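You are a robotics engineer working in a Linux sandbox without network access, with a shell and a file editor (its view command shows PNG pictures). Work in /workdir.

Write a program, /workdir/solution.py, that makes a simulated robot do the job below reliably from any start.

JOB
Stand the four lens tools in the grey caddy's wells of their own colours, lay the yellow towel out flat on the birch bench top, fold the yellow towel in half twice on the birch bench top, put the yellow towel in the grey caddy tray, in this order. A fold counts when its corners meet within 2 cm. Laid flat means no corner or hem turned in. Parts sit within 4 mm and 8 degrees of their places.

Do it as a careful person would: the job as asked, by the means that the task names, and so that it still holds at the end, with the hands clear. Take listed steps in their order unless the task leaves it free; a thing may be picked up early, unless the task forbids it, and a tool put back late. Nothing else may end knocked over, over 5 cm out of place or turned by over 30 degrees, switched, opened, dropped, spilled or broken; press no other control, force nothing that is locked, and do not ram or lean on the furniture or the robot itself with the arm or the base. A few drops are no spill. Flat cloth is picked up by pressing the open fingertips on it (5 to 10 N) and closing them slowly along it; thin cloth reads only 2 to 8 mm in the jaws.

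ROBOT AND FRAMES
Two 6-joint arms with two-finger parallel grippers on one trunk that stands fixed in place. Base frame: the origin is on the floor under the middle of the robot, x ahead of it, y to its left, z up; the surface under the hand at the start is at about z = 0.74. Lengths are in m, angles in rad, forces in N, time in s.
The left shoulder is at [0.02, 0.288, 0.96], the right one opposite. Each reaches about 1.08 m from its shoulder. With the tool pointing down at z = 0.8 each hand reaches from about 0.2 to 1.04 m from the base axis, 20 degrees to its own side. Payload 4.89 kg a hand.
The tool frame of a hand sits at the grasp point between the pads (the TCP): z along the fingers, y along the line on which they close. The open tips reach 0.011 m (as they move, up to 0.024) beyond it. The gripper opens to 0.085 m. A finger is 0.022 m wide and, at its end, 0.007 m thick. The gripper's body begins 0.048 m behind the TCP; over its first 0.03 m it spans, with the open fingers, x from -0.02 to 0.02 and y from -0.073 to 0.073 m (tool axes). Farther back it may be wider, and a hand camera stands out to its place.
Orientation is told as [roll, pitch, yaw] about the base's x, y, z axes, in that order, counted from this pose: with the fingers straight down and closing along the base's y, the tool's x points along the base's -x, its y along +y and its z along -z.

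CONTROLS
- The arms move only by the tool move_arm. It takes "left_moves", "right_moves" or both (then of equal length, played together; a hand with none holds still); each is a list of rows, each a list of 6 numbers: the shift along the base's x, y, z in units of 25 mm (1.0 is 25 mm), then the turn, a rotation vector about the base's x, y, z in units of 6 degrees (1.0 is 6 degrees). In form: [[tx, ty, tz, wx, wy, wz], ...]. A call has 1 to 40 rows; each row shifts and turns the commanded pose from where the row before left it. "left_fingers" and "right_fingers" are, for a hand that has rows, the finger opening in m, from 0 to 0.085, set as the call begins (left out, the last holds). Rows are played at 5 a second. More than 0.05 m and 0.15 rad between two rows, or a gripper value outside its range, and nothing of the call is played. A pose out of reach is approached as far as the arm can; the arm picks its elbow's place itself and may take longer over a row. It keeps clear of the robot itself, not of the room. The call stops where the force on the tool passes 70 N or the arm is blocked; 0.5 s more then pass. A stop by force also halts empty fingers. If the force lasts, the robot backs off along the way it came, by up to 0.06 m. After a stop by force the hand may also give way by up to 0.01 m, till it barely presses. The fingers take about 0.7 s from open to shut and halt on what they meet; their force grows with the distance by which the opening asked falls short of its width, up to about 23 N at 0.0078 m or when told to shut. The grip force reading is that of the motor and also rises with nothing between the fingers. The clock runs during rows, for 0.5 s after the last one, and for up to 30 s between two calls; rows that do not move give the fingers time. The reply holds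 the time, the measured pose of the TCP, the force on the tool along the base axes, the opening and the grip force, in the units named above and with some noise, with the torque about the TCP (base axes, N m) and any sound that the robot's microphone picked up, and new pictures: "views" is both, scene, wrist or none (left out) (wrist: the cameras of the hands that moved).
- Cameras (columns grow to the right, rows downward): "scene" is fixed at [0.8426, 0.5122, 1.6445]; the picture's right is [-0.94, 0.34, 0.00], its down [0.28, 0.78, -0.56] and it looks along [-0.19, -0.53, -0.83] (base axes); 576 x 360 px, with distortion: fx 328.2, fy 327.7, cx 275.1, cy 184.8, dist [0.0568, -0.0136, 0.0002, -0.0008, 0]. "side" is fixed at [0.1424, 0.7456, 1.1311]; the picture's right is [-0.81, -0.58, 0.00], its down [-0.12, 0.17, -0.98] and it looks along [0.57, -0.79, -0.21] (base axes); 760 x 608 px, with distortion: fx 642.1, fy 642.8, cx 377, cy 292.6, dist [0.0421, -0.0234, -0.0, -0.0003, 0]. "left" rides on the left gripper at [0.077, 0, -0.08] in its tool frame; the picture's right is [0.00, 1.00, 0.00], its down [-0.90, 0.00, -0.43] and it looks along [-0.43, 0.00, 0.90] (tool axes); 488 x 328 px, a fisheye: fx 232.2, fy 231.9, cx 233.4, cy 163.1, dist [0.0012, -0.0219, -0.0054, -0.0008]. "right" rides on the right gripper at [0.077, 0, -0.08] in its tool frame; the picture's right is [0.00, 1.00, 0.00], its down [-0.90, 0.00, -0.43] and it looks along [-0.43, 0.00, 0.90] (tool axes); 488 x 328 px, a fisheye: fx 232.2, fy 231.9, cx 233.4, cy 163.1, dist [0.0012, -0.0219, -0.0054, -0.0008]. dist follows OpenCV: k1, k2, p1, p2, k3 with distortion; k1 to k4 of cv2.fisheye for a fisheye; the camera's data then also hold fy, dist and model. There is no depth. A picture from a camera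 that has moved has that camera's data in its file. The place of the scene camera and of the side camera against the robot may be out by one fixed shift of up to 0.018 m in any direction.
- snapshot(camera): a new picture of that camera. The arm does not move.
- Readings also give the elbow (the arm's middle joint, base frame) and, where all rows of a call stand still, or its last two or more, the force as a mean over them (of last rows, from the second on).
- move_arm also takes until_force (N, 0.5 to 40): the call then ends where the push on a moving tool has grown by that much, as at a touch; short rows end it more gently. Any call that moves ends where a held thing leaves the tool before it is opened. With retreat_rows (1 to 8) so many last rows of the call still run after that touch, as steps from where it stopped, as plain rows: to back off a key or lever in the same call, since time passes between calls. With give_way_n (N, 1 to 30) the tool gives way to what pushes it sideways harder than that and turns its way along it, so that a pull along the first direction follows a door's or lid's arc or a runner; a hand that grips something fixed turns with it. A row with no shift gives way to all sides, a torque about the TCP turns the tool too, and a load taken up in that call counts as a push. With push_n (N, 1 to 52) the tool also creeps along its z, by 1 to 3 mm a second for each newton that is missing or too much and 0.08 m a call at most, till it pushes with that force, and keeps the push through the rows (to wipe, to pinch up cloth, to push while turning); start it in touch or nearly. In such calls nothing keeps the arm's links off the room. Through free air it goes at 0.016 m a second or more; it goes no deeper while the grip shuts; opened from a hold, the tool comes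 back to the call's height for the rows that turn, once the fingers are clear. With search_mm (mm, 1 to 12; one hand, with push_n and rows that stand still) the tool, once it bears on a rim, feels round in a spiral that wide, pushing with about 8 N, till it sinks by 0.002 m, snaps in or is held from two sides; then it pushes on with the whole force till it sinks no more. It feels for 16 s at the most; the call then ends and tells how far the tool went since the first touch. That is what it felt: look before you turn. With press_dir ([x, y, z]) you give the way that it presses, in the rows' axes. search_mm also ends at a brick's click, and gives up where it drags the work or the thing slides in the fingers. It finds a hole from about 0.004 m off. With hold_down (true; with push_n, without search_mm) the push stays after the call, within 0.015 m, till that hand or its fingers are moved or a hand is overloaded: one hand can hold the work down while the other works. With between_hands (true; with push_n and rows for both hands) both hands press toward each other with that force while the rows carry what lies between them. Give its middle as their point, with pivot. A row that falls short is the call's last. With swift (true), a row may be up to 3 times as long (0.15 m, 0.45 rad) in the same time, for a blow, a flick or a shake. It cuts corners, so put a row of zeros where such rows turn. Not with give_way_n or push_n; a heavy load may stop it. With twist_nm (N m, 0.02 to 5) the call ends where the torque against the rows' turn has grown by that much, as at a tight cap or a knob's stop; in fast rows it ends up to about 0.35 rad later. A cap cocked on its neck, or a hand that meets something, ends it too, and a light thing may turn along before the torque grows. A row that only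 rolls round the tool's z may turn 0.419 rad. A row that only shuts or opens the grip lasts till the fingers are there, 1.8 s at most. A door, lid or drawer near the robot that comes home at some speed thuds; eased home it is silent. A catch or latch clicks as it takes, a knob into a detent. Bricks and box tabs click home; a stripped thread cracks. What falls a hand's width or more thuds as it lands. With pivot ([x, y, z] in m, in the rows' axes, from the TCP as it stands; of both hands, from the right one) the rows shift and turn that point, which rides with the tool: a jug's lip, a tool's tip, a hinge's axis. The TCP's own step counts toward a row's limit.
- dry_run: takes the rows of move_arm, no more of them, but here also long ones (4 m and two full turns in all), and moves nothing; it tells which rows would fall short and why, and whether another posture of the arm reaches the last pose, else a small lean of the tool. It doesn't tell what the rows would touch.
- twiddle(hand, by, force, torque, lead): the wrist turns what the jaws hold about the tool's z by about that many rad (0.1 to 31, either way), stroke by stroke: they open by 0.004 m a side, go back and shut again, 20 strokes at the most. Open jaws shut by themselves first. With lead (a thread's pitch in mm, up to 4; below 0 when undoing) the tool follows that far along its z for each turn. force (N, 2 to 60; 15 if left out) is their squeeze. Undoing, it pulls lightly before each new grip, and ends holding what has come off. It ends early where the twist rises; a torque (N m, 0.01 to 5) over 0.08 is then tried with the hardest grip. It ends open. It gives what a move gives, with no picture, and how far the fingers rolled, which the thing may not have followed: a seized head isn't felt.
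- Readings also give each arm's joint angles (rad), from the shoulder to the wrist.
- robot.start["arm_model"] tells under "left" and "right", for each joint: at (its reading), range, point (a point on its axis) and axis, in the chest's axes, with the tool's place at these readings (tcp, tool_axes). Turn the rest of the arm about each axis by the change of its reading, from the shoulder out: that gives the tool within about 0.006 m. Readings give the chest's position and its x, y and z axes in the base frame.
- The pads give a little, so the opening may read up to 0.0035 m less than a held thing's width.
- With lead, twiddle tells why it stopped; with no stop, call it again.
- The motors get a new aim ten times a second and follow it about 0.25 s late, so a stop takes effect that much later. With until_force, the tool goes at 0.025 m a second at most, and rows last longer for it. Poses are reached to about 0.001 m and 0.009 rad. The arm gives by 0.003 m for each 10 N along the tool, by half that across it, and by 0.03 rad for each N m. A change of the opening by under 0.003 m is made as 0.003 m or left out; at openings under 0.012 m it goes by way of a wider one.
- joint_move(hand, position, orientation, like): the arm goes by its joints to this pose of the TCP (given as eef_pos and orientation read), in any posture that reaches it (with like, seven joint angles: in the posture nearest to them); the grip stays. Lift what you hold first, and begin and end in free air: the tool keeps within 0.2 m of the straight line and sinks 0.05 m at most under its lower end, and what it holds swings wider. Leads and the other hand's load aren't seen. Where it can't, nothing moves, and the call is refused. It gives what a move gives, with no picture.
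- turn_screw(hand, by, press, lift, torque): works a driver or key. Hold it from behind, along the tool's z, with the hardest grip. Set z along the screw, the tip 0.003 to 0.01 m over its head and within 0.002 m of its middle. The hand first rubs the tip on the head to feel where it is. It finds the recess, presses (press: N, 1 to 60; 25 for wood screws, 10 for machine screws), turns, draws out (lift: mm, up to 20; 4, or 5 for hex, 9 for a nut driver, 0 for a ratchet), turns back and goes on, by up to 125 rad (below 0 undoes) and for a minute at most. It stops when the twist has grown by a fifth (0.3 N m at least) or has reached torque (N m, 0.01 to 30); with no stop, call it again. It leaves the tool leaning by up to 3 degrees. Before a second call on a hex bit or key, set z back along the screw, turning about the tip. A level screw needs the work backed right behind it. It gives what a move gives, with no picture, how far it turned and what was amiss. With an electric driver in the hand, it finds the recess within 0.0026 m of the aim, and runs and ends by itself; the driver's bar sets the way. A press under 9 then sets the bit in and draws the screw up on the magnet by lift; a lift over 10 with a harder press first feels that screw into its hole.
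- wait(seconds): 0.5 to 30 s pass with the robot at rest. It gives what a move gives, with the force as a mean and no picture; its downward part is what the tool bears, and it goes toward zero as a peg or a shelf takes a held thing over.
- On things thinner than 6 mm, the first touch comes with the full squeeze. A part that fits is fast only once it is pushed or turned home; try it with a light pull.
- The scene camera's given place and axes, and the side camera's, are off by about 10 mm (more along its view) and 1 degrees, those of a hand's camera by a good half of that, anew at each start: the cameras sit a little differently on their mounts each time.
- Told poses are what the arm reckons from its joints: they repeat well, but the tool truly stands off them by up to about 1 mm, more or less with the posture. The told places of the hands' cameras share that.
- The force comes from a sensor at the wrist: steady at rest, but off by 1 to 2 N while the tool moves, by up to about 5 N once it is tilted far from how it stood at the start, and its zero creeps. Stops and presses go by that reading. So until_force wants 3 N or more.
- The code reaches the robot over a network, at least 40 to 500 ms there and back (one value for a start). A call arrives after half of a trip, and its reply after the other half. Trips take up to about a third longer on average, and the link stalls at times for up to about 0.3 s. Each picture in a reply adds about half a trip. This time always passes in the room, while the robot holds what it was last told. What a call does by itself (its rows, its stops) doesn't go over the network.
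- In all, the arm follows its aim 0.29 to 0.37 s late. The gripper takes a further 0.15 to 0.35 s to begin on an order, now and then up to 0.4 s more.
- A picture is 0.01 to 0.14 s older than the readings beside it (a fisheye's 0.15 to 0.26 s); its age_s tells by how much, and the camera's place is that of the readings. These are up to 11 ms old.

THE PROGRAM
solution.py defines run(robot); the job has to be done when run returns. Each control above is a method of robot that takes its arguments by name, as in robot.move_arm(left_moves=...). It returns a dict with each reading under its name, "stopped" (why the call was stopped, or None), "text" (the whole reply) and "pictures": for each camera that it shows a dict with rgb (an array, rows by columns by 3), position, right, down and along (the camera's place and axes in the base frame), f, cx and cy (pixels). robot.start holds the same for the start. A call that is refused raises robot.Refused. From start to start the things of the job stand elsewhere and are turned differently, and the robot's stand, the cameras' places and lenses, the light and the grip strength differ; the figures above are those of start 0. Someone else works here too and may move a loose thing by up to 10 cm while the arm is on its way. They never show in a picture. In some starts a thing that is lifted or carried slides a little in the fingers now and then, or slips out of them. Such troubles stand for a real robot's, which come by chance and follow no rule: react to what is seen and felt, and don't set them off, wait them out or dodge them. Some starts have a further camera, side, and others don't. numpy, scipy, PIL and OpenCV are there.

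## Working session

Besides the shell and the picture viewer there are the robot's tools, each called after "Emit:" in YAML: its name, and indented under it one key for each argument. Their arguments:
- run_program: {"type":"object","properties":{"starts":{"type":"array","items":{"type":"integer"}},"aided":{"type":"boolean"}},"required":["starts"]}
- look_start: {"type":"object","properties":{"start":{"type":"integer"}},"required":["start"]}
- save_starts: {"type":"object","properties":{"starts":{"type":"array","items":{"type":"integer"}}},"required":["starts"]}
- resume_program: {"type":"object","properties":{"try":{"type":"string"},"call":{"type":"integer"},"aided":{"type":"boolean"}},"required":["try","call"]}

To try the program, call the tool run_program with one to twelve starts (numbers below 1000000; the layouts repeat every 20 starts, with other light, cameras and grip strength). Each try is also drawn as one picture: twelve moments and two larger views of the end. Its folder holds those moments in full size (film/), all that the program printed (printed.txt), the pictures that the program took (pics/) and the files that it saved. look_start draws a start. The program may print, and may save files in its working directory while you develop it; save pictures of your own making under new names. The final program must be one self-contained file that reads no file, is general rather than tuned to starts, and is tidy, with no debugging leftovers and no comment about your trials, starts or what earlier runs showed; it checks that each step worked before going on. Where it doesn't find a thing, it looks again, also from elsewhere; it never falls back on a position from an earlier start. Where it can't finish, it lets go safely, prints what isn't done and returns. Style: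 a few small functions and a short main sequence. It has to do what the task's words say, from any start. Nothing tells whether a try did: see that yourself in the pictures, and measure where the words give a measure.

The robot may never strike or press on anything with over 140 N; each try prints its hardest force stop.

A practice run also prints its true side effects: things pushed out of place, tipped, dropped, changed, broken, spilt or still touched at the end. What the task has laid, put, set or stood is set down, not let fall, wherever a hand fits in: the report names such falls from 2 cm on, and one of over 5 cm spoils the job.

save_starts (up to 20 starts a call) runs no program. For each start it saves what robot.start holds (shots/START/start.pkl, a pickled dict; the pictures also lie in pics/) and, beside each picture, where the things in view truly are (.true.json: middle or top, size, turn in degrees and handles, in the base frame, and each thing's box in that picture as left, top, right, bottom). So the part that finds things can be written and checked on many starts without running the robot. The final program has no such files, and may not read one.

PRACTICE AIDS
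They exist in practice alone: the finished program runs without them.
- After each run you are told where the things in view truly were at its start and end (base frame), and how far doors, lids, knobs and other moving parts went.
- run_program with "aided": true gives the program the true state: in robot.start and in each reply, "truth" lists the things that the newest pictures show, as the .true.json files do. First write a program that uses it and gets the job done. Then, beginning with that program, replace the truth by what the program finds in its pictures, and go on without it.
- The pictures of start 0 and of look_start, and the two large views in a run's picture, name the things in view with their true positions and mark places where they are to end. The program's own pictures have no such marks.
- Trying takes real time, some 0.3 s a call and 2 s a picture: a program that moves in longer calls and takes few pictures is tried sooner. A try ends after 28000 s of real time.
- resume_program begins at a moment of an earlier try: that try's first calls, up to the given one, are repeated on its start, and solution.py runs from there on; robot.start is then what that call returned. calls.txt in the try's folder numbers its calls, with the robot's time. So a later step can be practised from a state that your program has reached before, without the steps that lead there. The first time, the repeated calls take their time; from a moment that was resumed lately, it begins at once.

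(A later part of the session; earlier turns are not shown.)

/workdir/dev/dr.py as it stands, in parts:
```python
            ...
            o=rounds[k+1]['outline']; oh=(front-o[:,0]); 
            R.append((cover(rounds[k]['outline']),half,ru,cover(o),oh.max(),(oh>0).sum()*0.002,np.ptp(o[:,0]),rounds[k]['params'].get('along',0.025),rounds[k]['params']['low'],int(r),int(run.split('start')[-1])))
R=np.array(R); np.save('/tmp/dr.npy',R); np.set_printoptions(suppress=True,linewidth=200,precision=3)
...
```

Emit:
run_program:
  starts: [169,158,157,162,167,148,141,134,132,146,139,144]
  aided: true

```text
start 169: the program ran to its end; ended at 857 s after 375 calls; force stops 0; side effects: none; picture: runs/053_start169/film.png
truly, at the start (base frame, m): blue spray bottle middle [0.629, -0.163, 0.787], turned 62.0 degrees; red blower middle [0.636, -0.045, 0.796], turned 4.0 degrees; green swab tube middle [0.669, -0.275, 0.78], turned -94.0 degrees; orange brush middle [0.646, -0.097, 0.781], turned -94.0 degrees; yellow towel middle [0.849, 0.174, 0.756], its own corners [[0.881, 0.179, 0.741], [0.942, 0.126, 0.746], [0.766, 0.16, 0.741], [0.747, 0.224, 0.741]], 28% lying open; birch bench top top [0.952, 0.3, 0.74], turned -90.0 degrees; grey caddy tray top [0.895, -0.2, 0.744], turned -90.0 degrees; grey caddy middle [0.867, -0.2, 0.753], turned -90.0 degrees; teal t-shirt middle [0.842, 0.513, 0.784], its own corners (two of the hem, then the upper outer ends) [[0.748, 0.505, 0.743], [0.852, 0.531, 0.742], [0.761, 0.384, 0.752], [0.773, 0.572, 0.741]], the middle of its top edge [0.952, 0.481, 0.745], 12% lying open
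truly, at the end (base frame, m): blue spray bottle middle [0.753, -0.115, 0.791], turned 62.0 degrees; red blower middle [0.754, -0.177, 0.8], turned 50.0 degrees; green swab tube middle [0.755, -0.237, 0.784], turned -139.0 degrees; orange brush middle [0.754, -0.287, 0.785], turned -94.0 degrees; yellow towel middle [0.728, 0.163, 0.747], its own corners [[0.897, 0.29, 0.741], [0.673, 0.293, 0.754], [0.641, 0.047, 0.741], [0.786, 0.013, 0.746]], 60% lying open; birch bench top top [0.952, 0.3, 0.74], turned -90.0 degrees; grey caddy tray top [0.895, -0.2, 0.744], turned -90.0 degrees; teal t-shirt middle [0.842, 0.513, 0.784], its own corners (two of the hem, then the upper outer ends) [[0.748, 0.505, 0.743], [0.852, 0.531, 0.742], [0.761, 0.384, 0.752], [0.773, 0.572, 0.741]], the middle of its top edge [0.952, 0.481, 0.745], 12% lying open
Not done: the towel (the towel could not be laid flat).

start 158: the program ran to its end; ended at 891 s after 362 calls; force stops 0; side effects: lens towel is still touched; picture: runs/053_start158/film.png
truly, at the start (base frame, m): blue spray bottle middle [0.447, -0.237, 0.787], turned 105.0 degrees; red blower middle [0.459, -0.072, 0.796], turned 54.0 degrees; green swab tube middle [0.541, -0.351, 0.78], turned -100.0 degrees; orange brush middle [0.473, -0.162, 0.781], turned -114.0 degrees; yellow towel middle [0.582, 0.198, 0.756], its own corners [[0.618, 0.196, 0.741], [0.672, 0.136, 0.745], [0.499, 0.199, 0.741], [0.46, 0.272, 0.741]], 32% lying open; birch bench top top [0.753, 0.3, 0.74], turned -90.0 degrees; grey caddy tray top [0.695, -0.2, 0.744], turned -90.0 degrees; teal t-shirt middle [0.642, 0.513, 0.784], its own corners (two of the hem, then the upper outer ends) [[0.548, 0.505, 0.743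], [0.652, 0.531, 0.742], [0.561, 0.384, 0.752], [0.573, 0.572, 0.741]], the middle of its top edge [0.752, 0.481, 0.745], 12% lying open; grey caddy middle [0.667, -0.2, 0.753], turned -90.0 degrees
truly, at the end (base frame, m): blue spray bottle middle [0.555, -0.117, 0.791], turned 104.0 degrees; red blower middle [0.554, -0.177, 0.8], turned 9.0 degrees; green swab tube middle [0.555, -0.235, 0.784], turned -85.0 degrees; orange brush middle [0.555, -0.288, 0.785], turned -84.0 degrees; yellow towel middle [0.5, -0.472, 0.828], its own corners [[0.463, -0.427, 0.744], [0.485, -0.344, 0.755], [0.531, -0.535, 0.781], [0.517, -0.477, 0.953]], 22% lying open; birch bench top top [0.753, 0.3, 0.74], turned -90.0 degrees; grey caddy tray top [0.695, -0.2, 0.744], turned -90.0 degrees; teal t-shirt middle [0.642, 0.513, 0.784], its own corners (two of the hem, then the upper outer ends) [[0.548, 0.505, 0.743], [0.652, 0.531, 0.742], [0.561, 0.384, 0.752], [0.573, 0.572, 0.741]], the middle of its top edge [0.752, 0.481, 0.745], 12% lying open; folded teal t-shirt middle [0.634, 0.796, 0.769], turned -89.0 degrees; grey caddy middle [0.667, -0.2, 0.753], turned -90.0 degrees; folded teal t-shirt middle [0.651, 0.801, 0.749], turned -91.0 degrees
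Not done: the towel (the towel could not be laid flat).

start 157: the program ran to its end; ended at 450 s after 187 calls; force stops 0; side effects: none; picture: runs/053_start157/film.png
truly, at the start (base frame, m): blue spray bottle middle [0.62, -0.241, 0.787], turned -90.0 degrees; red blower middle [0.626, -0.1, 0.796], turned -94.0 degrees; green swab tube middle [0.611, -0.304, 0.78], turned 60.0 degrees; orange brush middle [0.639, -0.165, 0.781], turned -110.0 degrees; yellow towel middle [0.707, 0.178, 0.757], its own corners [[0.732, 0.197, 0.741], [0.818, 0.189, 0.748], [0.632, 0.133, 0.741], [0.561, 0.205, 0.746]], 31% lying open; birch bench top top [0.903, 0.3, 0.74], turned -90.0 degrees; grey caddy tray top [0.845, -0.2, 0.744], turned -90.0 degrees; grey caddy middle [0.817, -0.2, 0.753], turned -90.0 degrees
truly, at the end (base frame, m): blue spray bottle middle [0.704, -0.117, 0.791], turned -89.0 degrees; red blower middle [0.705, -0.177, 0.8], turned -49.0 degrees; green swab tube middle [0.704, -0.237, 0.784], turned 78.0 degrees; orange brush middle [0.704, -0.288, 0.785], turned -110.0 degrees; yellow towel middle [0.833, -0.194, 0.75], its own corners [[0.876, -0.099, 0.747], [0.868, -0.092, 0.748], [0.898, -0.128, 0.745], [0.883, -0.103, 0.748]], 27% lying open; birch bench top top [0.903, 0.3, 0.74], turned -90.0 degrees; grey caddy tray top [0.845, -0.2, 0.744], turned -90.0 degrees; teal t-shirt middle [0.792, 0.513, 0.784], its own corners (two of the hem, then the upper outer ends) [[0.698, 0.505, 0.743], [0.802, 0.531, 0.742], [0.711, 0.384, 0.752], [0.723, 0.572, 0.741]], the middle of its top edge [0.902, 0.481, 0.745], 12% lying open

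start 162: the program ran to its end; ended at 528 s after 216 calls; force stops 0; side effects: none; picture: runs/053_start162/film.png
truly, at the start (base frame, m): blue spray bottle middle [0.581, -0.375, 0.787], turned 29.0 degrees; red blower middle [0.516, -0.244, 0.796], turned 41.0 degrees; green swab tube middle [0.515, -0.105, 0.78], turned -79.0 degrees; orange brush middle [0.496, -0.152, 0.781], turned -84.0 degrees; yellow towel middle [0.654, 0.147, 0.758], its own corners [[0.68, 0.182, 0.741], [0.768, 0.156, 0.756], [0.586, 0.022, 0.741], [0.56, 0.18, 0.741]], 28% lying open; birch bench top top [0.802, 0.3, 0.74], turned -90.0 degrees; grey caddy tray top [0.745, -0.2, 0.744], turned -90.0 degrees; grey caddy middle [0.717, -0.2, 0.753], turned -90.0 degrees; teal t-shirt middle [0.692, 0.513, 0.784], its own corners (two of the hem, then the upper outer ends) [[0.598, 0.505, 0.743], [0.702, 0.531, 0.742], [0.611, 0.384, 0.752], [0.623, 0.572, 0.741]], the middle of its top edge [0.802, 0.481, 0.745], 12% lying open
truly, at the end (base frame, m): blue spray bottle middle [0.604, -0.116, 0.791], turned 29.0 degrees; red blower middle [0.605, -0.177, 0.8], turned 83.0 degrees; green swab tube middle [0.604, -0.236, 0.784], turned -124.0 degrees; orange brush middle [0.605, -0.289, 0.785], turned -84.0 degrees; yellow towel middle [0.746, -0.212, 0.75], its own corners [[0.812, -0.12, 0.753], [0.818, -0.156, 0.745], [0.82, -0.147, 0.746], [0.813, -0.132, 0.745]], 25% lying open; birch bench top top [0.802, 0.3, 0.74], turned -90.0 degrees; grey caddy tray top [0.745, -0.2, 0.744], turned -90.0 degrees; teal t-shirt middle [0.692, 0.513, 0.784], its own corners (two of the hem, then the upper outer ends) [[0.598, 0.505, 0.743], [0.702, 0.531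, 0.742], [0.612, 0.382, 0.751], [0.623, 0.572, 0.741]], the middle of its top edge [0.802, 0.481, 0.745], 12% lying open; folded teal t-shirt middle [0.684, 0.796, 0.769], turned -89.0 degrees; grey caddy middle [0.717, -0.2, 0.753], turned -90.0 degrees

start 167: the program ran to its end; ended at 384 s after 173 calls; force stops 0; side effects: none; picture: runs/053_start167/film.png
truly, at the start (base frame, m): blue spray bottle middle [0.64, -0.453, 0.787], turned -164.0 degrees; red blower middle [0.596, -0.245, 0.796], turned -165.0 degrees; green swab tube middle [0.58, -0.427, 0.78], turned 161.0 degrees; orange brush middle [0.636, -0.331, 0.781], turned -130.0 degrees; yellow towel middle [0.738, 0.058, 0.758], its own corners [[0.756, 0.068, 0.741], [0.841, 0.018, 0.758], [0.65, -0.002, 0.741], [0.621, 0.106, 0.741]], 28% lying open; birch bench top top [0.902, 0.15, 0.74], turned -90.0 degrees; grey caddy tray top [0.845, -0.35, 0.744], turned -90.0 degrees; grey caddy middle [0.817, -0.35, 0.753], turned -90.0 degrees
truly, at the end (base frame, m): blue spray bottle middle [0.704, -0.265, 0.791], turned -164.0 degrees; red blower middle [0.704, -0.326, 0.8], turned 150.0 degrees; green swab tube middle [0.705, -0.385, 0.784], turned -154.0 degrees; orange brush middle [0.703, -0.437, 0.785], turned -129.0 degrees; yellow towel middle [0.845, -0.352, 0.748], its own corners [[0.916, -0.272, 0.758], [0.914, -0.276, 0.747], [0.915, -0.279, 0.748], [0.914, -0.285, 0.745]], 26% lying open; birch bench top top [0.902, 0.15, 0.74], turned -90.0 degrees; grey caddy tray top [0.845, -0.35, 0.744], turned -90.0 degrees; teal t-shirt middle [0.792, 0.363, 0.784], its own corners (two of the hem, then the upper outer ends) [[0.698, 0.355, 0.743], [0.802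, 0.381, 0.742], [0.711, 0.234, 0.752], [0.723, 0.422, 0.741]], the middle of its top edge [0.902, 0.331, 0.745], 12% lying open; folded teal t-shirt middle [0.784, 0.646, 0.769], turned -89.0 degrees; folded teal t-shirt middle [0.801, 0.651, 0.749], turned -91.0 degrees; grey caddy middle [0.817, -0.35, 0.753], turned -90.0 degrees

start 148: the program ran to its end; ended at 881 s after 380 calls; force stops 0; side effects: none; picture: runs/053_start148/film.png
truly, at the start (base frame, m): blue spray bottle middle [0.616, -0.183, 0.787], turned 16.0 degrees; red blower middle [0.58, 0.147, 0.796], turned 15.0 degrees; green swab tube middle [0.636, -0.287, 0.78], turned -158.0 degrees; orange brush middle [0.598, -0.082, 0.781], turned -56.0 degrees; yellow towel middle [0.769, 0.212, 0.759], its own corners [[0.795, 0.225, 0.745], [0.88, 0.221, 0.757], [0.708, 0.121, 0.741], [0.648, 0.191, 0.741]], 26% lying open; birch bench top top [0.902, 0.35, 0.74], turned -90.0 degrees; grey caddy tray top [0.845, -0.15, 0.744], turned -90.0 degrees; grey caddy middle [0.817, -0.15, 0.753], turned -90.0 degrees
truly, at the end (base frame, m): blue spray bottle middle [0.705, -0.065, 0.791], turned 16.0 degrees; red blower middle [0.704, -0.126, 0.8], turned -30.0 degrees; green swab tube middle [0.703, -0.186, 0.784], turned 142.0 degrees; orange brush middle [0.703, -0.237, 0.785], turned -56.0 degrees; yellow towel middle [0.729, 0.213, 0.756], its own corners [[0.693, 0.384, 0.741], [0.729, 0.248, 0.751], [0.788, 0.132, 0.741], [0.72, 0.221, 0.749]], 27% lying open; birch bench top top [0.902, 0.35, 0.74], turned -90.0 degrees; grey caddy tray top [0.845, -0.15, 0.744], turned -90.0 degrees; teal t-shirt middle [0.792, 0.563, 0.784], its own corners (two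 of the hem, then the upper outer ends) [[0.698, 0.555, 0.743], [0.802, 0.581, 0.742], [0.714, 0.434, 0.751], [0.723, 0.622, 0.741]], the middle of its top edge [0.902, 0.531, 0.745], 12% lying open
Not done: the towel (the towel could not be laid flat).

start 141: the program ran to its end; ended at 479 s after 210 calls; force stops 0; side effects: none; picture: runs/053_start141/film.png
truly, at the start (base frame, m): blue spray bottle middle [0.624, -0.303, 0.787], turned -115.0 degrees; red blower middle [0.62, -0.122, 0.796], turned -154.0 degrees; green swab tube middle [0.622, -0.372, 0.78], turned -126.0 degrees; orange brush middle [0.64, -0.255, 0.781], turned -79.0 degrees; yellow towel middle [0.816, 0.103, 0.758], its own corners [[0.836, 0.12, 0.744], [0.921, 0.109, 0.75], [0.759, 0.018, 0.741], [0.718, 0.115, 0.741]], 26% lying open; birch bench top top [0.902, 0.25, 0.74], turned -90.0 degrees; grey caddy tray top [0.845, -0.25, 0.744], turned -90.0 degrees; grey caddy middle [0.817, -0.25, 0.753], turned -90.0 degrees
truly, at the end (base frame, m): blue spray bottle middle [0.705, -0.166, 0.791], turned -115.0 degrees; red blower middle [0.705, -0.225, 0.8], turned 161.0 degrees; green swab tube middle [0.704, -0.286, 0.784], turned -126.0 degrees; orange brush middle [0.705, -0.338, 0.785], turned -79.0 degrees; yellow towel middle [0.848, -0.26, 0.748], its own corners [[0.92, -0.183, 0.747], [0.922, -0.187, 0.75], [0.921, -0.188, 0.748], [0.92, -0.194, 0.745]], 26% lying open; birch bench top top [0.902, 0.25, 0.74], turned -90.0 degrees; grey caddy tray top [0.845, -0.25, 0.744], turned -90.0 degrees; teal t-shirt middle [0.792, 0.463, 0.784], its own corners (two of the hem, then the upper outer ends) [[0.698, 0.455, 0.743], [0.802, 0.481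, 0.742], [0.712, 0.332, 0.751], [0.723, 0.522, 0.741]], the middle of its top edge [0.902, 0.431, 0.745], 12% lying open

start 134: the program ran to its end; ended at 490 s after 218 calls; force stops 0; side effects: none; picture: runs/053_start134/film.png
truly, at the start (base frame, m): blue spray bottle middle [0.629, -0.335, 0.787], turned 26.0 degrees; red blower middle [0.588, -0.146, 0.796], turned -107.0 degrees; green swab tube middle [0.638, -0.419, 0.78], turned -53.0 degrees; orange brush middle [0.618, -0.242, 0.781], turned -84.0 degrees; yellow towel middle [0.813, -0.007, 0.758], its own corners [[0.84, 0.01, 0.741], [0.925, -0.008, 0.766], [0.756, -0.092, 0.741], [0.688, 0.024, 0.742]], 31% lying open; birch bench top top [0.902, 0.2, 0.74], turned -90.0 degrees; grey caddy tray top [0.845, -0.3, 0.744], turned -90.0 degrees; grey caddy middle [0.817, -0.3, 0.753], turned -90.0 degrees
truly, at the end (base frame, m): blue spray bottle middle [0.705, -0.216, 0.791], turned 27.0 degrees; red blower middle [0.704, -0.275, 0.8], turned -61.0 degrees; green swab tube middle [0.705, -0.337, 0.784], turned -9.0 degrees; orange brush middle [0.705, -0.387, 0.785], turned -84.0 degrees; yellow towel middle [0.846, -0.313, 0.749], its own corners [[0.923, -0.24, 0.749], [0.926, -0.244, 0.752], [0.92, -0.242, 0.749], [0.919, -0.25, 0.749]], 26% lying open; birch bench top top [0.902, 0.2, 0.74], turned -90.0 degrees; grey caddy tray top [0.845, -0.3, 0.744], turned -90.0 degrees; teal t-shirt middle [0.792, 0.413, 0.784], its own corners (two of the hem, then the upper outer ends) [[0.698, 0.405, 0.743], [0.802, 0.431, 0.742], [0.712, 0.282, 0.752], [0.723, 0.472, 0.741]], the middle of its top edge [0.902, 0.381, 0.745], 12% lying open; folded teal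 t-shirt middle [0.783, 0.696, 0.769], turned -89.0 degrees; folded teal t-shirt middle [0.8, 0.701, 0.749], turned -91.0 degrees; grey caddy middle [0.817, -0.3, 0.753], turned -90.0 degrees

start 132: the program ran to its end; ended at 418 s after 184 calls; force stops 0; side effects: none; picture: runs/053_start132/film.png
truly, at the start (base frame, m): blue spray bottle middle [0.636, -0.338, 0.787], turned -2.0 degrees; red blower middle [0.602, -0.072, 0.796], turned -89.0 degrees; green swab tube middle [0.633, -0.249, 0.78], turned -162.0 degrees; orange brush middle [0.624, -0.15, 0.781], turned -59.0 degrees; yellow towel middle [0.742, 0.198, 0.759], its own corners [[0.767, 0.215, 0.741], [0.849, 0.204, 0.758], [0.697, 0.101, 0.741], [0.665, 0.23, 0.742]], 24% lying open; birch bench top top [0.903, 0.3, 0.74], turned -90.0 degrees; grey caddy tray top [0.845, -0.2, 0.744], turned -90.0 degrees; grey caddy middle [0.817, -0.2, 0.753], turned -90.0 degrees; teal t-shirt middle [0.792, 0.513, 0.784], its own corners (two of the hem, then the upper outer ends) [[0.698, 0.505, 0.743], [0.802, 0.531, 0.742], [0.711, 0.384, 0.752], [0.723, 0.572, 0.741]], the middle of its top edge [0.902, 0.481, 0.745], 12% lying open
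truly, at the end (base frame, m): blue spray bottle middle [0.704, -0.115, 0.791], turned -7.0 degrees; red blower middle [0.703, -0.176, 0.8], turned -45.0 degrees; green swab tube middle [0.703, -0.236, 0.784], turned 154.0 degrees; orange brush middle [0.705, -0.288, 0.785], turned -59.0 degrees; yellow towel middle [0.847, -0.2, 0.749], its own corners [[0.914, -0.115, 0.745], [0.92, -0.12, 0.752], [0.92, -0.134, 0.745], [0.916, -0.126, 0.748]], 26% lying open; birch bench top top [0.903, 0.3, 0.74], turned -90.0 degrees; grey caddy tray top [0.845, -0.2, 0.744], turned -90.0 degrees; teal t-shirt middle [0.792, 0.512, 0.784], its own corners (two of the hem, then the upper outer ends) [[0.698, 0.505, 0.743], [0.802, 0.531, 0.742], [0.715, 0.379, 0.751], [0.723, 0.572, 0.741]], the middle of its top edge [0.902, 0.481, 0.745], 12% lying open

start 146: the program ran to its end; ended at 434 s after 206 calls; force stops 0; side effects: none; picture: runs/053_start146/film.png
truly, at the start (base frame, m): blue spray bottle middle [0.492, -0.368, 0.787], turned 42.0 degrees; red blower middle [0.525, -0.203, 0.796], turned 33.0 degrees; green swab tube middle [0.49, -0.42, 0.78], turned 91.0 degrees; orange brush middle [0.54, -0.318, 0.781], turned -95.0 degrees; yellow towel middle [0.718, 0.05, 0.76], its own corners [[0.724, 0.072, 0.741], [0.812, 0.045, 0.741], [0.651, -0.032, 0.741], [0.612, 0.084, 0.742]], 27% lying open; birch bench top top [0.802, 0.2, 0.74], turned -90.0 degrees; grey caddy tray top [0.745, -0.3, 0.744], turned -90.0 degrees; grey caddy middle [0.717, -0.3, 0.753], turned -90.0 degrees; teal t-shirt middle [0.692, 0.413, 0.784], its own corners (two of the hem, then the upper outer ends) [[0.598, 0.405, 0.743], [0.702, 0.431, 0.742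], [0.611, 0.284, 0.752], [0.623, 0.472, 0.741]], the middle of its top edge [0.802, 0.381, 0.745], 12% lying open
truly, at the end (base frame, m): blue spray bottle middle [0.603, -0.215, 0.791], turned 30.0 degrees; red blower middle [0.603, -0.275, 0.8], turned -12.0 degrees; green swab tube middle [0.603, -0.335, 0.784], turned 151.0 degrees; orange brush middle [0.603, -0.387, 0.785], turned -96.0 degrees; yellow towel middle [0.748, -0.317, 0.749], its own corners [[0.826, -0.246, 0.747], [0.816, -0.239, 0.749], [0.823, -0.248, 0.745], [0.821, -0.242, 0.746]], 26% lying open; birch bench top top [0.802, 0.2, 0.74], turned -90.0 degrees; grey caddy tray top [0.745, -0.3, 0.744], turned -90.0 degrees; teal t-shirt middle [0.692, 0.413, 0.784], its own corners (two of the hem, then the upper outer ends) [[0.598, 0.405, 0.743], [0.702, 0.431, 0.742], [0.616, 0.271, 0.749], [0.623, 0.472, 0.741]], the middle of its top edge [0.802, 0.381, 0.745], 12% lying open; folded teal t-shirt middle [0.683, 0.696, 0.769], turned -89.0 degrees; grey caddy middle [0.717, -0.3, 0.753], turned -90.0 degrees; folded teal t-shirt middle [0.7, 0.701, 0.749], turned -91.0 degrees

start 139: the program ran to its end; ended at 873 s after 348 calls; force stops 0; side effects: none; picture: runs/053_start139/film.png
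truly, at the start (base frame, m): blue spray bottle middle [0.574, -0.162, 0.787], turned -99.0 degrees; red blower middle [0.561, -0.027, 0.796], turned -90.0 degrees; green swab tube middle [0.59, -0.261, 0.78], turned -160.0 degrees; orange brush middle [0.593, -0.111, 0.781], turned -78.0 degrees; yellow towel middle [0.72, 0.178, 0.76], its own corners [[0.748, 0.201, 0.741], [0.843, 0.174, 0.76], [0.631, 0.149, 0.741], [0.636, 0.214, 0.741]], 27% lying open; birch bench top top [0.852, 0.35, 0.74], turned -90.0 degrees; grey caddy tray top [0.795, -0.15, 0.744], turned -90.0 degrees; grey caddy middle [0.767, -0.15, 0.753], turned -90.0 degrees; teal t-shirt middle [0.742, 0.563, 0.784], its own corners (two of the hem, then the upper outer ends) [[0.648, 0.555, 0.743], [0.752, 0.581, 0.742], [0.661, 0.434, 0.752], [0.673, 0.622, 0.741]], the middle of its top edge [0.852, 0.531, 0.745], 12% lying open
truly, at the end (base frame, m): blue spray bottle middle [0.655, -0.066, 0.791], turned -100.0 degrees; red blower middle [0.653, -0.126, 0.8], turned -130.0 degrees; green swab tube middle [0.653, -0.187, 0.784], turned 141.0 degrees; orange brush middle [0.654, -0.238, 0.785], turned -78.0 degrees; yellow towel middle [0.649, 0.198, 0.743], its own corners [[0.573, 0.348, 0.756], [0.807, 0.344, 0.741], [0.782, 0.037, 0.756], [0.56, 0.086, 0.742]], 84% lying open; birch bench top top [0.852, 0.35, 0.74], turned -90.0 degrees; grey caddy tray top [0.795, -0.15, 0.744], turned -90.0 degrees; teal t-shirt middle [0.742, 0.563, 0.784], its own corners (two of the hem, then the upper outer ends) [[0.648, 0.555, 0.743], [0.752, 0.581, 0.742], [0.661, 0.434, 0.752], [0.673, 0.622, 0.741]], the middle of its top edge [0.852, 0.531, 0.745], 12% lying open
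Not done: the towel (the towel could not be laid flat).

start 144: the program ran to its end; ended at 724 s after 280 calls; force stops 0; side effects: none; picture: runs/053_start144/film.png
truly, at the start (base frame, m): blue spray bottle middle [0.556, -0.333, 0.787], turned -176.0 degrees; red blower middle [0.569, -0.17, 0.796], turned -176.0 degrees; green swab tube middle [0.551, -0.411, 0.78], turned -61.0 degrees; orange brush middle [0.593, -0.272, 0.781], turned -114.0 degrees; yellow towel middle [0.723, 0.033, 0.758], its own corners [[0.747, 0.05, 0.741], [0.834, 0.034, 0.756], [0.656, -0.053, 0.741], [0.617, 0.055, 0.741]], 28% lying open; birch bench top top [0.852, 0.2, 0.74], turned -90.0 degrees; grey caddy tray top [0.795, -0.3, 0.744], turned -90.0 degrees; grey caddy middle [0.767, -0.3, 0.753], turned -90.0 degrees; teal t-shirt middle [0.742, 0.413, 0.784], its own corners (two of the hem, then the upper outer ends) [[0.648, 0.405, 0.743], [0.752, 0.431, 0.742], [0.661, 0.284, 0.752], [0.673, 0.472, 0.741]], the middle of its top edge [0.852, 0.381, 0.745], 12% lying open
truly, at the end (base frame, m): blue spray bottle middle [0.653, -0.217, 0.791], turned -176.0 degrees; red blower middle [0.654, -0.277, 0.8], turned -126.0 degrees; green swab tube middle [0.656, -0.336, 0.784], turned -16.0 degrees; orange brush middle [0.654, -0.388, 0.785], turned -114.0 degrees; yellow towel middle [0.803, -0.314, 0.749], its own corners [[0.855, -0.251, 0.748], [0.881, -0.248, 0.745], [0.881, -0.253, 0.745], [0.87, -0.245, 0.745]], 25% lying open; birch bench top top [0.852, 0.2, 0.74], turned -90.0 degrees; grey caddy tray top [0.795, -0.3, 0.744], turned -90.0 degrees; teal t-shirt middle [0.742, 0.413, 0.784], its own corners (two of the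 hem, then the upper outer ends) [[0.648, 0.405, 0.743], [0.752, 0.431, 0.742], [0.661, 0.284, 0.752], [0.673, 0.472, 0.741]], the middle of its top edge [0.852, 0.381, 0.745], 12% lying open; folded teal t-shirt middle [0.733, 0.696, 0.769], turned -89.0 degrees; folded teal t-shirt middle [0.75, 0.701, 0.749], turned -91.0 degrees; grey caddy middle [0.767, -0.3, 0.753], turned -90.0 degrees
```

```bash
cd /workdir/dev; python3 st.py 053 2>&1 | sed "s/ 0 {}//; s/feet([-0-9 ]*) *//; s/'TRUE', //g" | cut -c1-230
```

```text
132:  o. g. b. r... 0.24 D 0.33 D 0.69 D 0.82 1.01*
     FOLD1 t=318 sides 159 318 160 311 gaps 3 1 3 5 [9, 22], 0.753
     FOLD2 t=349 sides 161 160 159 160 gaps 4 4 2 3 [4, 5, 5, 6, 8, 10], 0.757
     tray [-0.086, -0.0796] [0.0791, 0.0872] ([8, 11, 13, 14, 19, 26], 0.77)
     FOLD2 t=400 sides 166 155 156 160 gaps 7 4 2 2 [8, 11, 13, 14, 19, 26], 0.77
     tray [-0.0849, -0.0812] [0.079, 0.0807] ([8, 9, 10, 12, 16, 20], 0.77) 
134:  o. g. b. r. 0.30 D 0.52 D 0.67 miss D 0.73 0.96 D 0.85 1.02* 1.02*
     FOLD1 t=392 sides 159 309 161 316 gaps 3 2 4 6 [4, 7], 0.752
     FOLD2 t=422 sides 162 158 161 156 gaps 4 4 3 3 [3, 5, 6, 7, 8, 9], 0.756
     tray [-0.0854, -0.0918] [0.0778, 0.0718] ([6, 7, 7, 9, 9, 13], 0.767)
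     FOLD2 t=473 sides 155 157 154 160 gaps 5 1 2 8 [6, 7, 7, 9, 9, 13], 0.767
     tray [-0.0861, -0.0938] [0.0805, 0.0704] ([4, 6, 7, 8, 10, 11], 0.766) 
139:  o. b. r. g... 0.26 D 0.54 D 0.51 D 0.46 D 0.42 D 0.40 D 0.37 D 0.39 D 0.42 D 0.77 0.97 1.00 D 0.82 1.01 1.02 1.01 1.02 miss D 0.83 1.01 1.02 D GIVEUP the towel could not be laid flat
141:  o. g... b. r. 0.26 D 0.61 D 0.68 miss D 0.48 miss D 0.84 1.02*
     FOLD1 t=378 sides 160 313 158 314 gaps 3 1 6 7 [7, 8], 0.752
     FOLD2 t=409 sides 161 158 160 156 gaps 3 1 3 3 [3, 5, 5, 7, 7, 11], 0.755
     tray [-0.0824, -0.0883] [0.0822, 0.0716] ([2, 7, 7, 8, 10, 15], 0.766)
     FOLD2 t=461 sides 156 159 152 156 gaps 4 1 1 6 [2, 7, 7, 8, 10, 15], 0.766
     tray [-0.0822, -0.0902] [0.0821, 0.068] ([2, 5, 5, 7, 9, 11], 0.766) 
144:  o... g. b... r. 0.28 D 0.67 D 0.86 1.00 1.01 miss D 0.77 0.98 1.00 D 0.86 1.00 0.99*
     FOLD1 t=606 sides 156 313 162 315 gaps 8 3 4 8 [22, 29], 0.757
     FOLD2 t=643 sides 161 160 160 158 gaps 8 5 3 4 [4, 17, 20, 23, 26, 28], 0.763
     tray [-0.0849, -0.0945] [0.0855, 0.0715] ([7, 9, 14, 26, 27, 28], 0.766)
     FOLD2 t=702 sides 155 160 153 159 gaps 9 2 1 7 [7, 9, 14, 26, 27, 28], 0.766
     tray [-0.0838, -0.0974] [0.087, 0.0697] ([5, 11, 14, 16, 26, 26], 0.766) 
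146:  o. b. r. g. 0.27 D 0.34 D 0.42 D 0.66 D 0.85 1.02*
     FOLD1 t=339 sides 159 320 159 317 gaps 4 3 3 4 [11, 18], 0.755
     FOLD2 t=369 sides 161 161 160 162 gaps 5 2 3 1 [7, 10, 13, 14, 17, 18], 0.757
     tray [-0.0844, -0.0947] [0.0786, 0.065] ([5, 5, 7, 10, 14, 16], 0.764)
     FOLD2 t=417 sides 157 155 156 159 gaps 8 1 0 6 [5, 5, 7, 10, 14, 16], 0.764
     tray [-0.0844, -0.0986] [0.0787, 0.061] ([4, 6, 6, 7, 12, 12], 0.763) 
148:  o... b. r. g. 0.24 D 0.56 D 0.61 D 0.58 D 0.49 D 0.53 D 0.42 D 0.41 D 0.45 D 0.43 D 0.38 D 0.23 D 0.24 D 0.38 D 0.28 D 0.36 D 0.38 D 0.40 D 0.44 D 0.32 D 0.35 D GIVEUP the towel could not be laid flat
157:  o. g. b. r. 0.31 D 0.56 D 0.65 D 0.85 1.02* 1.02*
     FOLD1 t=344 sides 159 310 160 312 gaps 2 0 2 4 [12, 25], 0.755
     FOLD2 t=376 sides 162 160 161 162 gaps 4 2 4 4 [4, 7, 7, 10, 11, 12], 0.758
     tray [-0.1117, -0.0747] [0.0814, 0.1152] ([15, 19, 28, 29, 44, 56], 0.782)
     FOLD2 t=431 sides 179 157 152 156 gaps 10 12 5 5 [15, 19, 28, 29, 44, 56], 0.782
     tray [-0.1116, -0.0846] [0.0812, 0.1058] ([8, 11, 19, 29, 36, 47], 0.771) 
158:  o. g. b. r. 0.31 D 0.42 D 0.36 D 0.26 D 0.28 D 0.28 D 0.20 D 0.38 miss D 0.30 D 0.37 D 0.69 D 0.67 miss D 0.63 D 0.70 miss D 0.70 miss D 0.68 D 0.40 D 0.45 0.58 GIVEUP the towel could not be laid flat
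162:  o. g. b. r. 0.26 D 0.53 D 0.80 1.01 1.01 miss D 0.84 1.01* 1.02*
     FOLD1 t=415 sides 159 313 159 315 gaps 3 1 6 4 [5, 17], 0.755
     FOLD2 t=450 sides 162 159 160 156 gaps 2 4 2 2 [3, 3, 6, 7, 8, 11], 0.755
     tray [-0.0905, -0.0873] [0.0797, 0.0814] ([8, 9, 24, 32, 32, 41], 0.773)
     FOLD2 t=508 sides 170 159 137 157 gaps 6 8 2 3 [8, 9, 24, 32, 32, 41], 0.773
     tray [-0.0904, -0.0884] [0.0801, 0.079] ([9, 14, 17, 25, 29, 37], 0.773) 
167:  o... g. b... r. 0.28 D 0.51 D 0.76 1.01*
     FOLD1 t=286 sides 158 310 159 311 gaps 3 1 4 6 [6, 8], 0.755
     FOLD2 t=316 sides 160 161 160 162 gaps 2 2 3 3 [4, 7, 7, 8, 9, 11], 0.755
     tray [-0.0878, -0.0804] [0.0769, 0.0859] ([5, 8, 10, 12, 20, 22], 0.767)
     FOLD2 t=367 sides 164 154 158 158 gaps 5 3 1 3 [5, 8, 10, 12, 20, 22], 0.767
     tray [-0.0865, -0.0829] [0.0767, 0.0804] ([3, 7, 9, 12, 12, 18], 0.766) 
169:  o. g. b. r. 0.28 0.23 D 0.26 D 0.25 D 0.28 D 0.36 D 0.45 D 0.46 D 0.52 D 0.45 D 0.35 D 0.37 D 0.36 D 0.40 D 0.39 D 0.38 D 0.40 D 0.42 D 0.40 D 0.55 D 0.68 miss D GIVEUP the towel could not be laid flat
```

```bash
cd /workdir/dev; python3 rounds.py 053 148,169,158 0.58 11; python3 dr.py 046,047,049 | head -16; echo; python3 - <<'EOF'
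import re
s=open('/workdir/dev/dr.py').read().replace("rounds[k]['params']['low']","rounds[k]['params'].get('low',0.27)")
open('/workdir/dev/dr.py','w').write(s)
EOF
python3 dr.py 050,053 | head -16
```

```text
cover 0.00-0.35 half 0.000-0.100 n= 9 after 0.39 good 0.00 overhang mean 0.005 max 0.029 depth 0.23 min 0.15
cover 0.00-0.35 half 0.100-0.113 n= 7 after 0.56 good 0.14 overhang mean -0.005 max 0.003 depth 0.26 min 0.19
cover 0.00-0.35 half 0.113-0.145 n= 8 after 0.52 good 0.00 overhang mean 0.004 max 0.013 depth 0.25 min 0.17
cover 0.00-0.35 half 0.145-0.170 n= 6 after 0.48 good 0.00 overhang mean 0.010 max 0.029 depth 0.23 min 0.19
cover 0.00-0.35 half 0.170-0.300 n= 2 after 0.51 good 0.00 overhang mean -0.053 max -0.053 depth 0.23 min 0.21
cover 0.35-0.45 half 0.000-0.100 n= 6 after 0.51 good 0.00 overhang mean 0.011 max 0.028 depth 0.26 min 0.21
cover 0.35-0.45 half 0.113-0.145 n= 1 after 0.47 good 0.00 overhang mean 0.020 max 0.020 depth 0.22 min 0.22
cover 0.35-0.45 half 0.145-0.170 n= 1 after 0.45 good 0.00 overhang mean 0.022 max 0.022 depth 0.22 min 0.22
cover 0.45-0.55 half 0.000-0.100 n= 3 after 0.76 good 0.67 overhang mean 0.009 max 0.012 depth 0.29 min 0.28
cover 0.45-0.55 half 0.100-0.113 n= 9 after 0.65 good 0.33 overhang mean 0.004 max 0.018 depth 0.27 min 0.24
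cover 0.45-0.55 half 0.113-0.145 n= 2 after 0.84 good 1.00 overhang mean 0.007 max 0.010 depth 0.30 min 0.29
cover 0.55-0.70 half 0.000-0.100 n= 7 after 0.57 good 0.14 overhang mean -0.007 max 0.020 depth 0.24 min 0.14
cover 0.55-0.70 half 0.100-0.113 n= 4 after 0.78 good 0.75 overhang mean -0.004 max 0.016 depth 0.28 min 0.27
cover 0.55-0.70 half 0.113-0.145 n= 3 after 0.65 good 0.67 overhang mean 0.008 max 0.013 depth 0.27 min 0.24
cover 0.70-1.10 half 0.000-0.100 n= 6 after 0.82 good 1.00 overhang mean 0.001 max 0.016 depth 0.29 min 0.27
cover 0.70-1.10 half 0.100-0.113 n= 8 after 0.85 good 1.00 overhang mean 0.001 max 0.023 depth 0.28 min 0.27

cover 0.00-0.35 half 0.000-0.100 n=10 after 0.46 good 0.20 overhang mean -0.076 max -0.027 depth 0.23 min 0.12
cover 0.00-0.35 half 0.100-0.113 n= 4 after 0.52 good 0.00 overhang mean -0.085 max -0.078 depth 0.26 min 0.15
cover 0.00-0.35 half 0.113-0.145 n=20 after 0.48 good 0.00 overhang mean -0.081 max -0.046 depth 0.23 min 0.13
cover 0.00-0.35 half 0.145-0.170 n= 7 after 0.39 good 0.00 overhang mean -0.068 max -0.028 depth 0.19 min 0.14
cover 0.00-0.35 half 0.170-0.300 n= 2 after 0.40 good 0.00 overhang mean -0.093 max -0.084 depth 0.19 min 0.17
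cover 0.35-0.45 half 0.000-0.100 n= 7 after 0.52 good 0.14 overhang mean -0.045 max 0.132 depth 0.24 min 0.18
cover 0.35-0.45 half 0.100-0.113 n=11 after 0.42 good 0.00 overhang mean -0.083 max -0.056 depth 0.20 min 0.17
cover 0.35-0.45 half 0.113-0.145 n=16 after 0.41 good 0.00 overhang mean -0.090 max -0.063 depth 0.20 min 0.17
cover 0.35-0.45 half 0.145-0.170 n= 1 after 0.38 good 0.00 overhang mean -0.083 max -0.083 depth 0.18 min 0.18
cover 0.35-0.45 half 0.170-0.300 n= 2 after 0.29 good 0.00 overhang mean -0.069 max -0.064 depth 0.14 min 0.12
cover 0.45-0.55 half 0.000-0.100 n= 7 after 0.55 good 0.14 overhang mean -0.064 max -0.034 depth 0.26 min 0.22
cover 0.45-0.55 half 0.100-0.113 n= 6 after 0.57 good 0.17 overhang mean -0.057 max -0.029 depth 0.24 min 0.19
cover 0.45-0.55 half 0.113-0.145 n= 4 after 0.73 good 0.75 overhang mean -0.058 max -0.037 depth 0.27 min 0.21
cover 0.55-0.70 half 0.000-0.100 n=15 after 0.67 good 0.13 overhang mean -0.020 max 0.014 depth 0.28 min 0.26
cover 0.55-0.70 half 0.100-0.113 n=10 after 0.70 good 0.50 overhang mean -0.030 max 0.003 depth 0.26 min 0.18
cover 0.55-0.70 half 0.113-0.145 n=12 after 0.72 good 0.42 overhang mean -0.029 max 0.008 depth 0.26 min 0.18
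```

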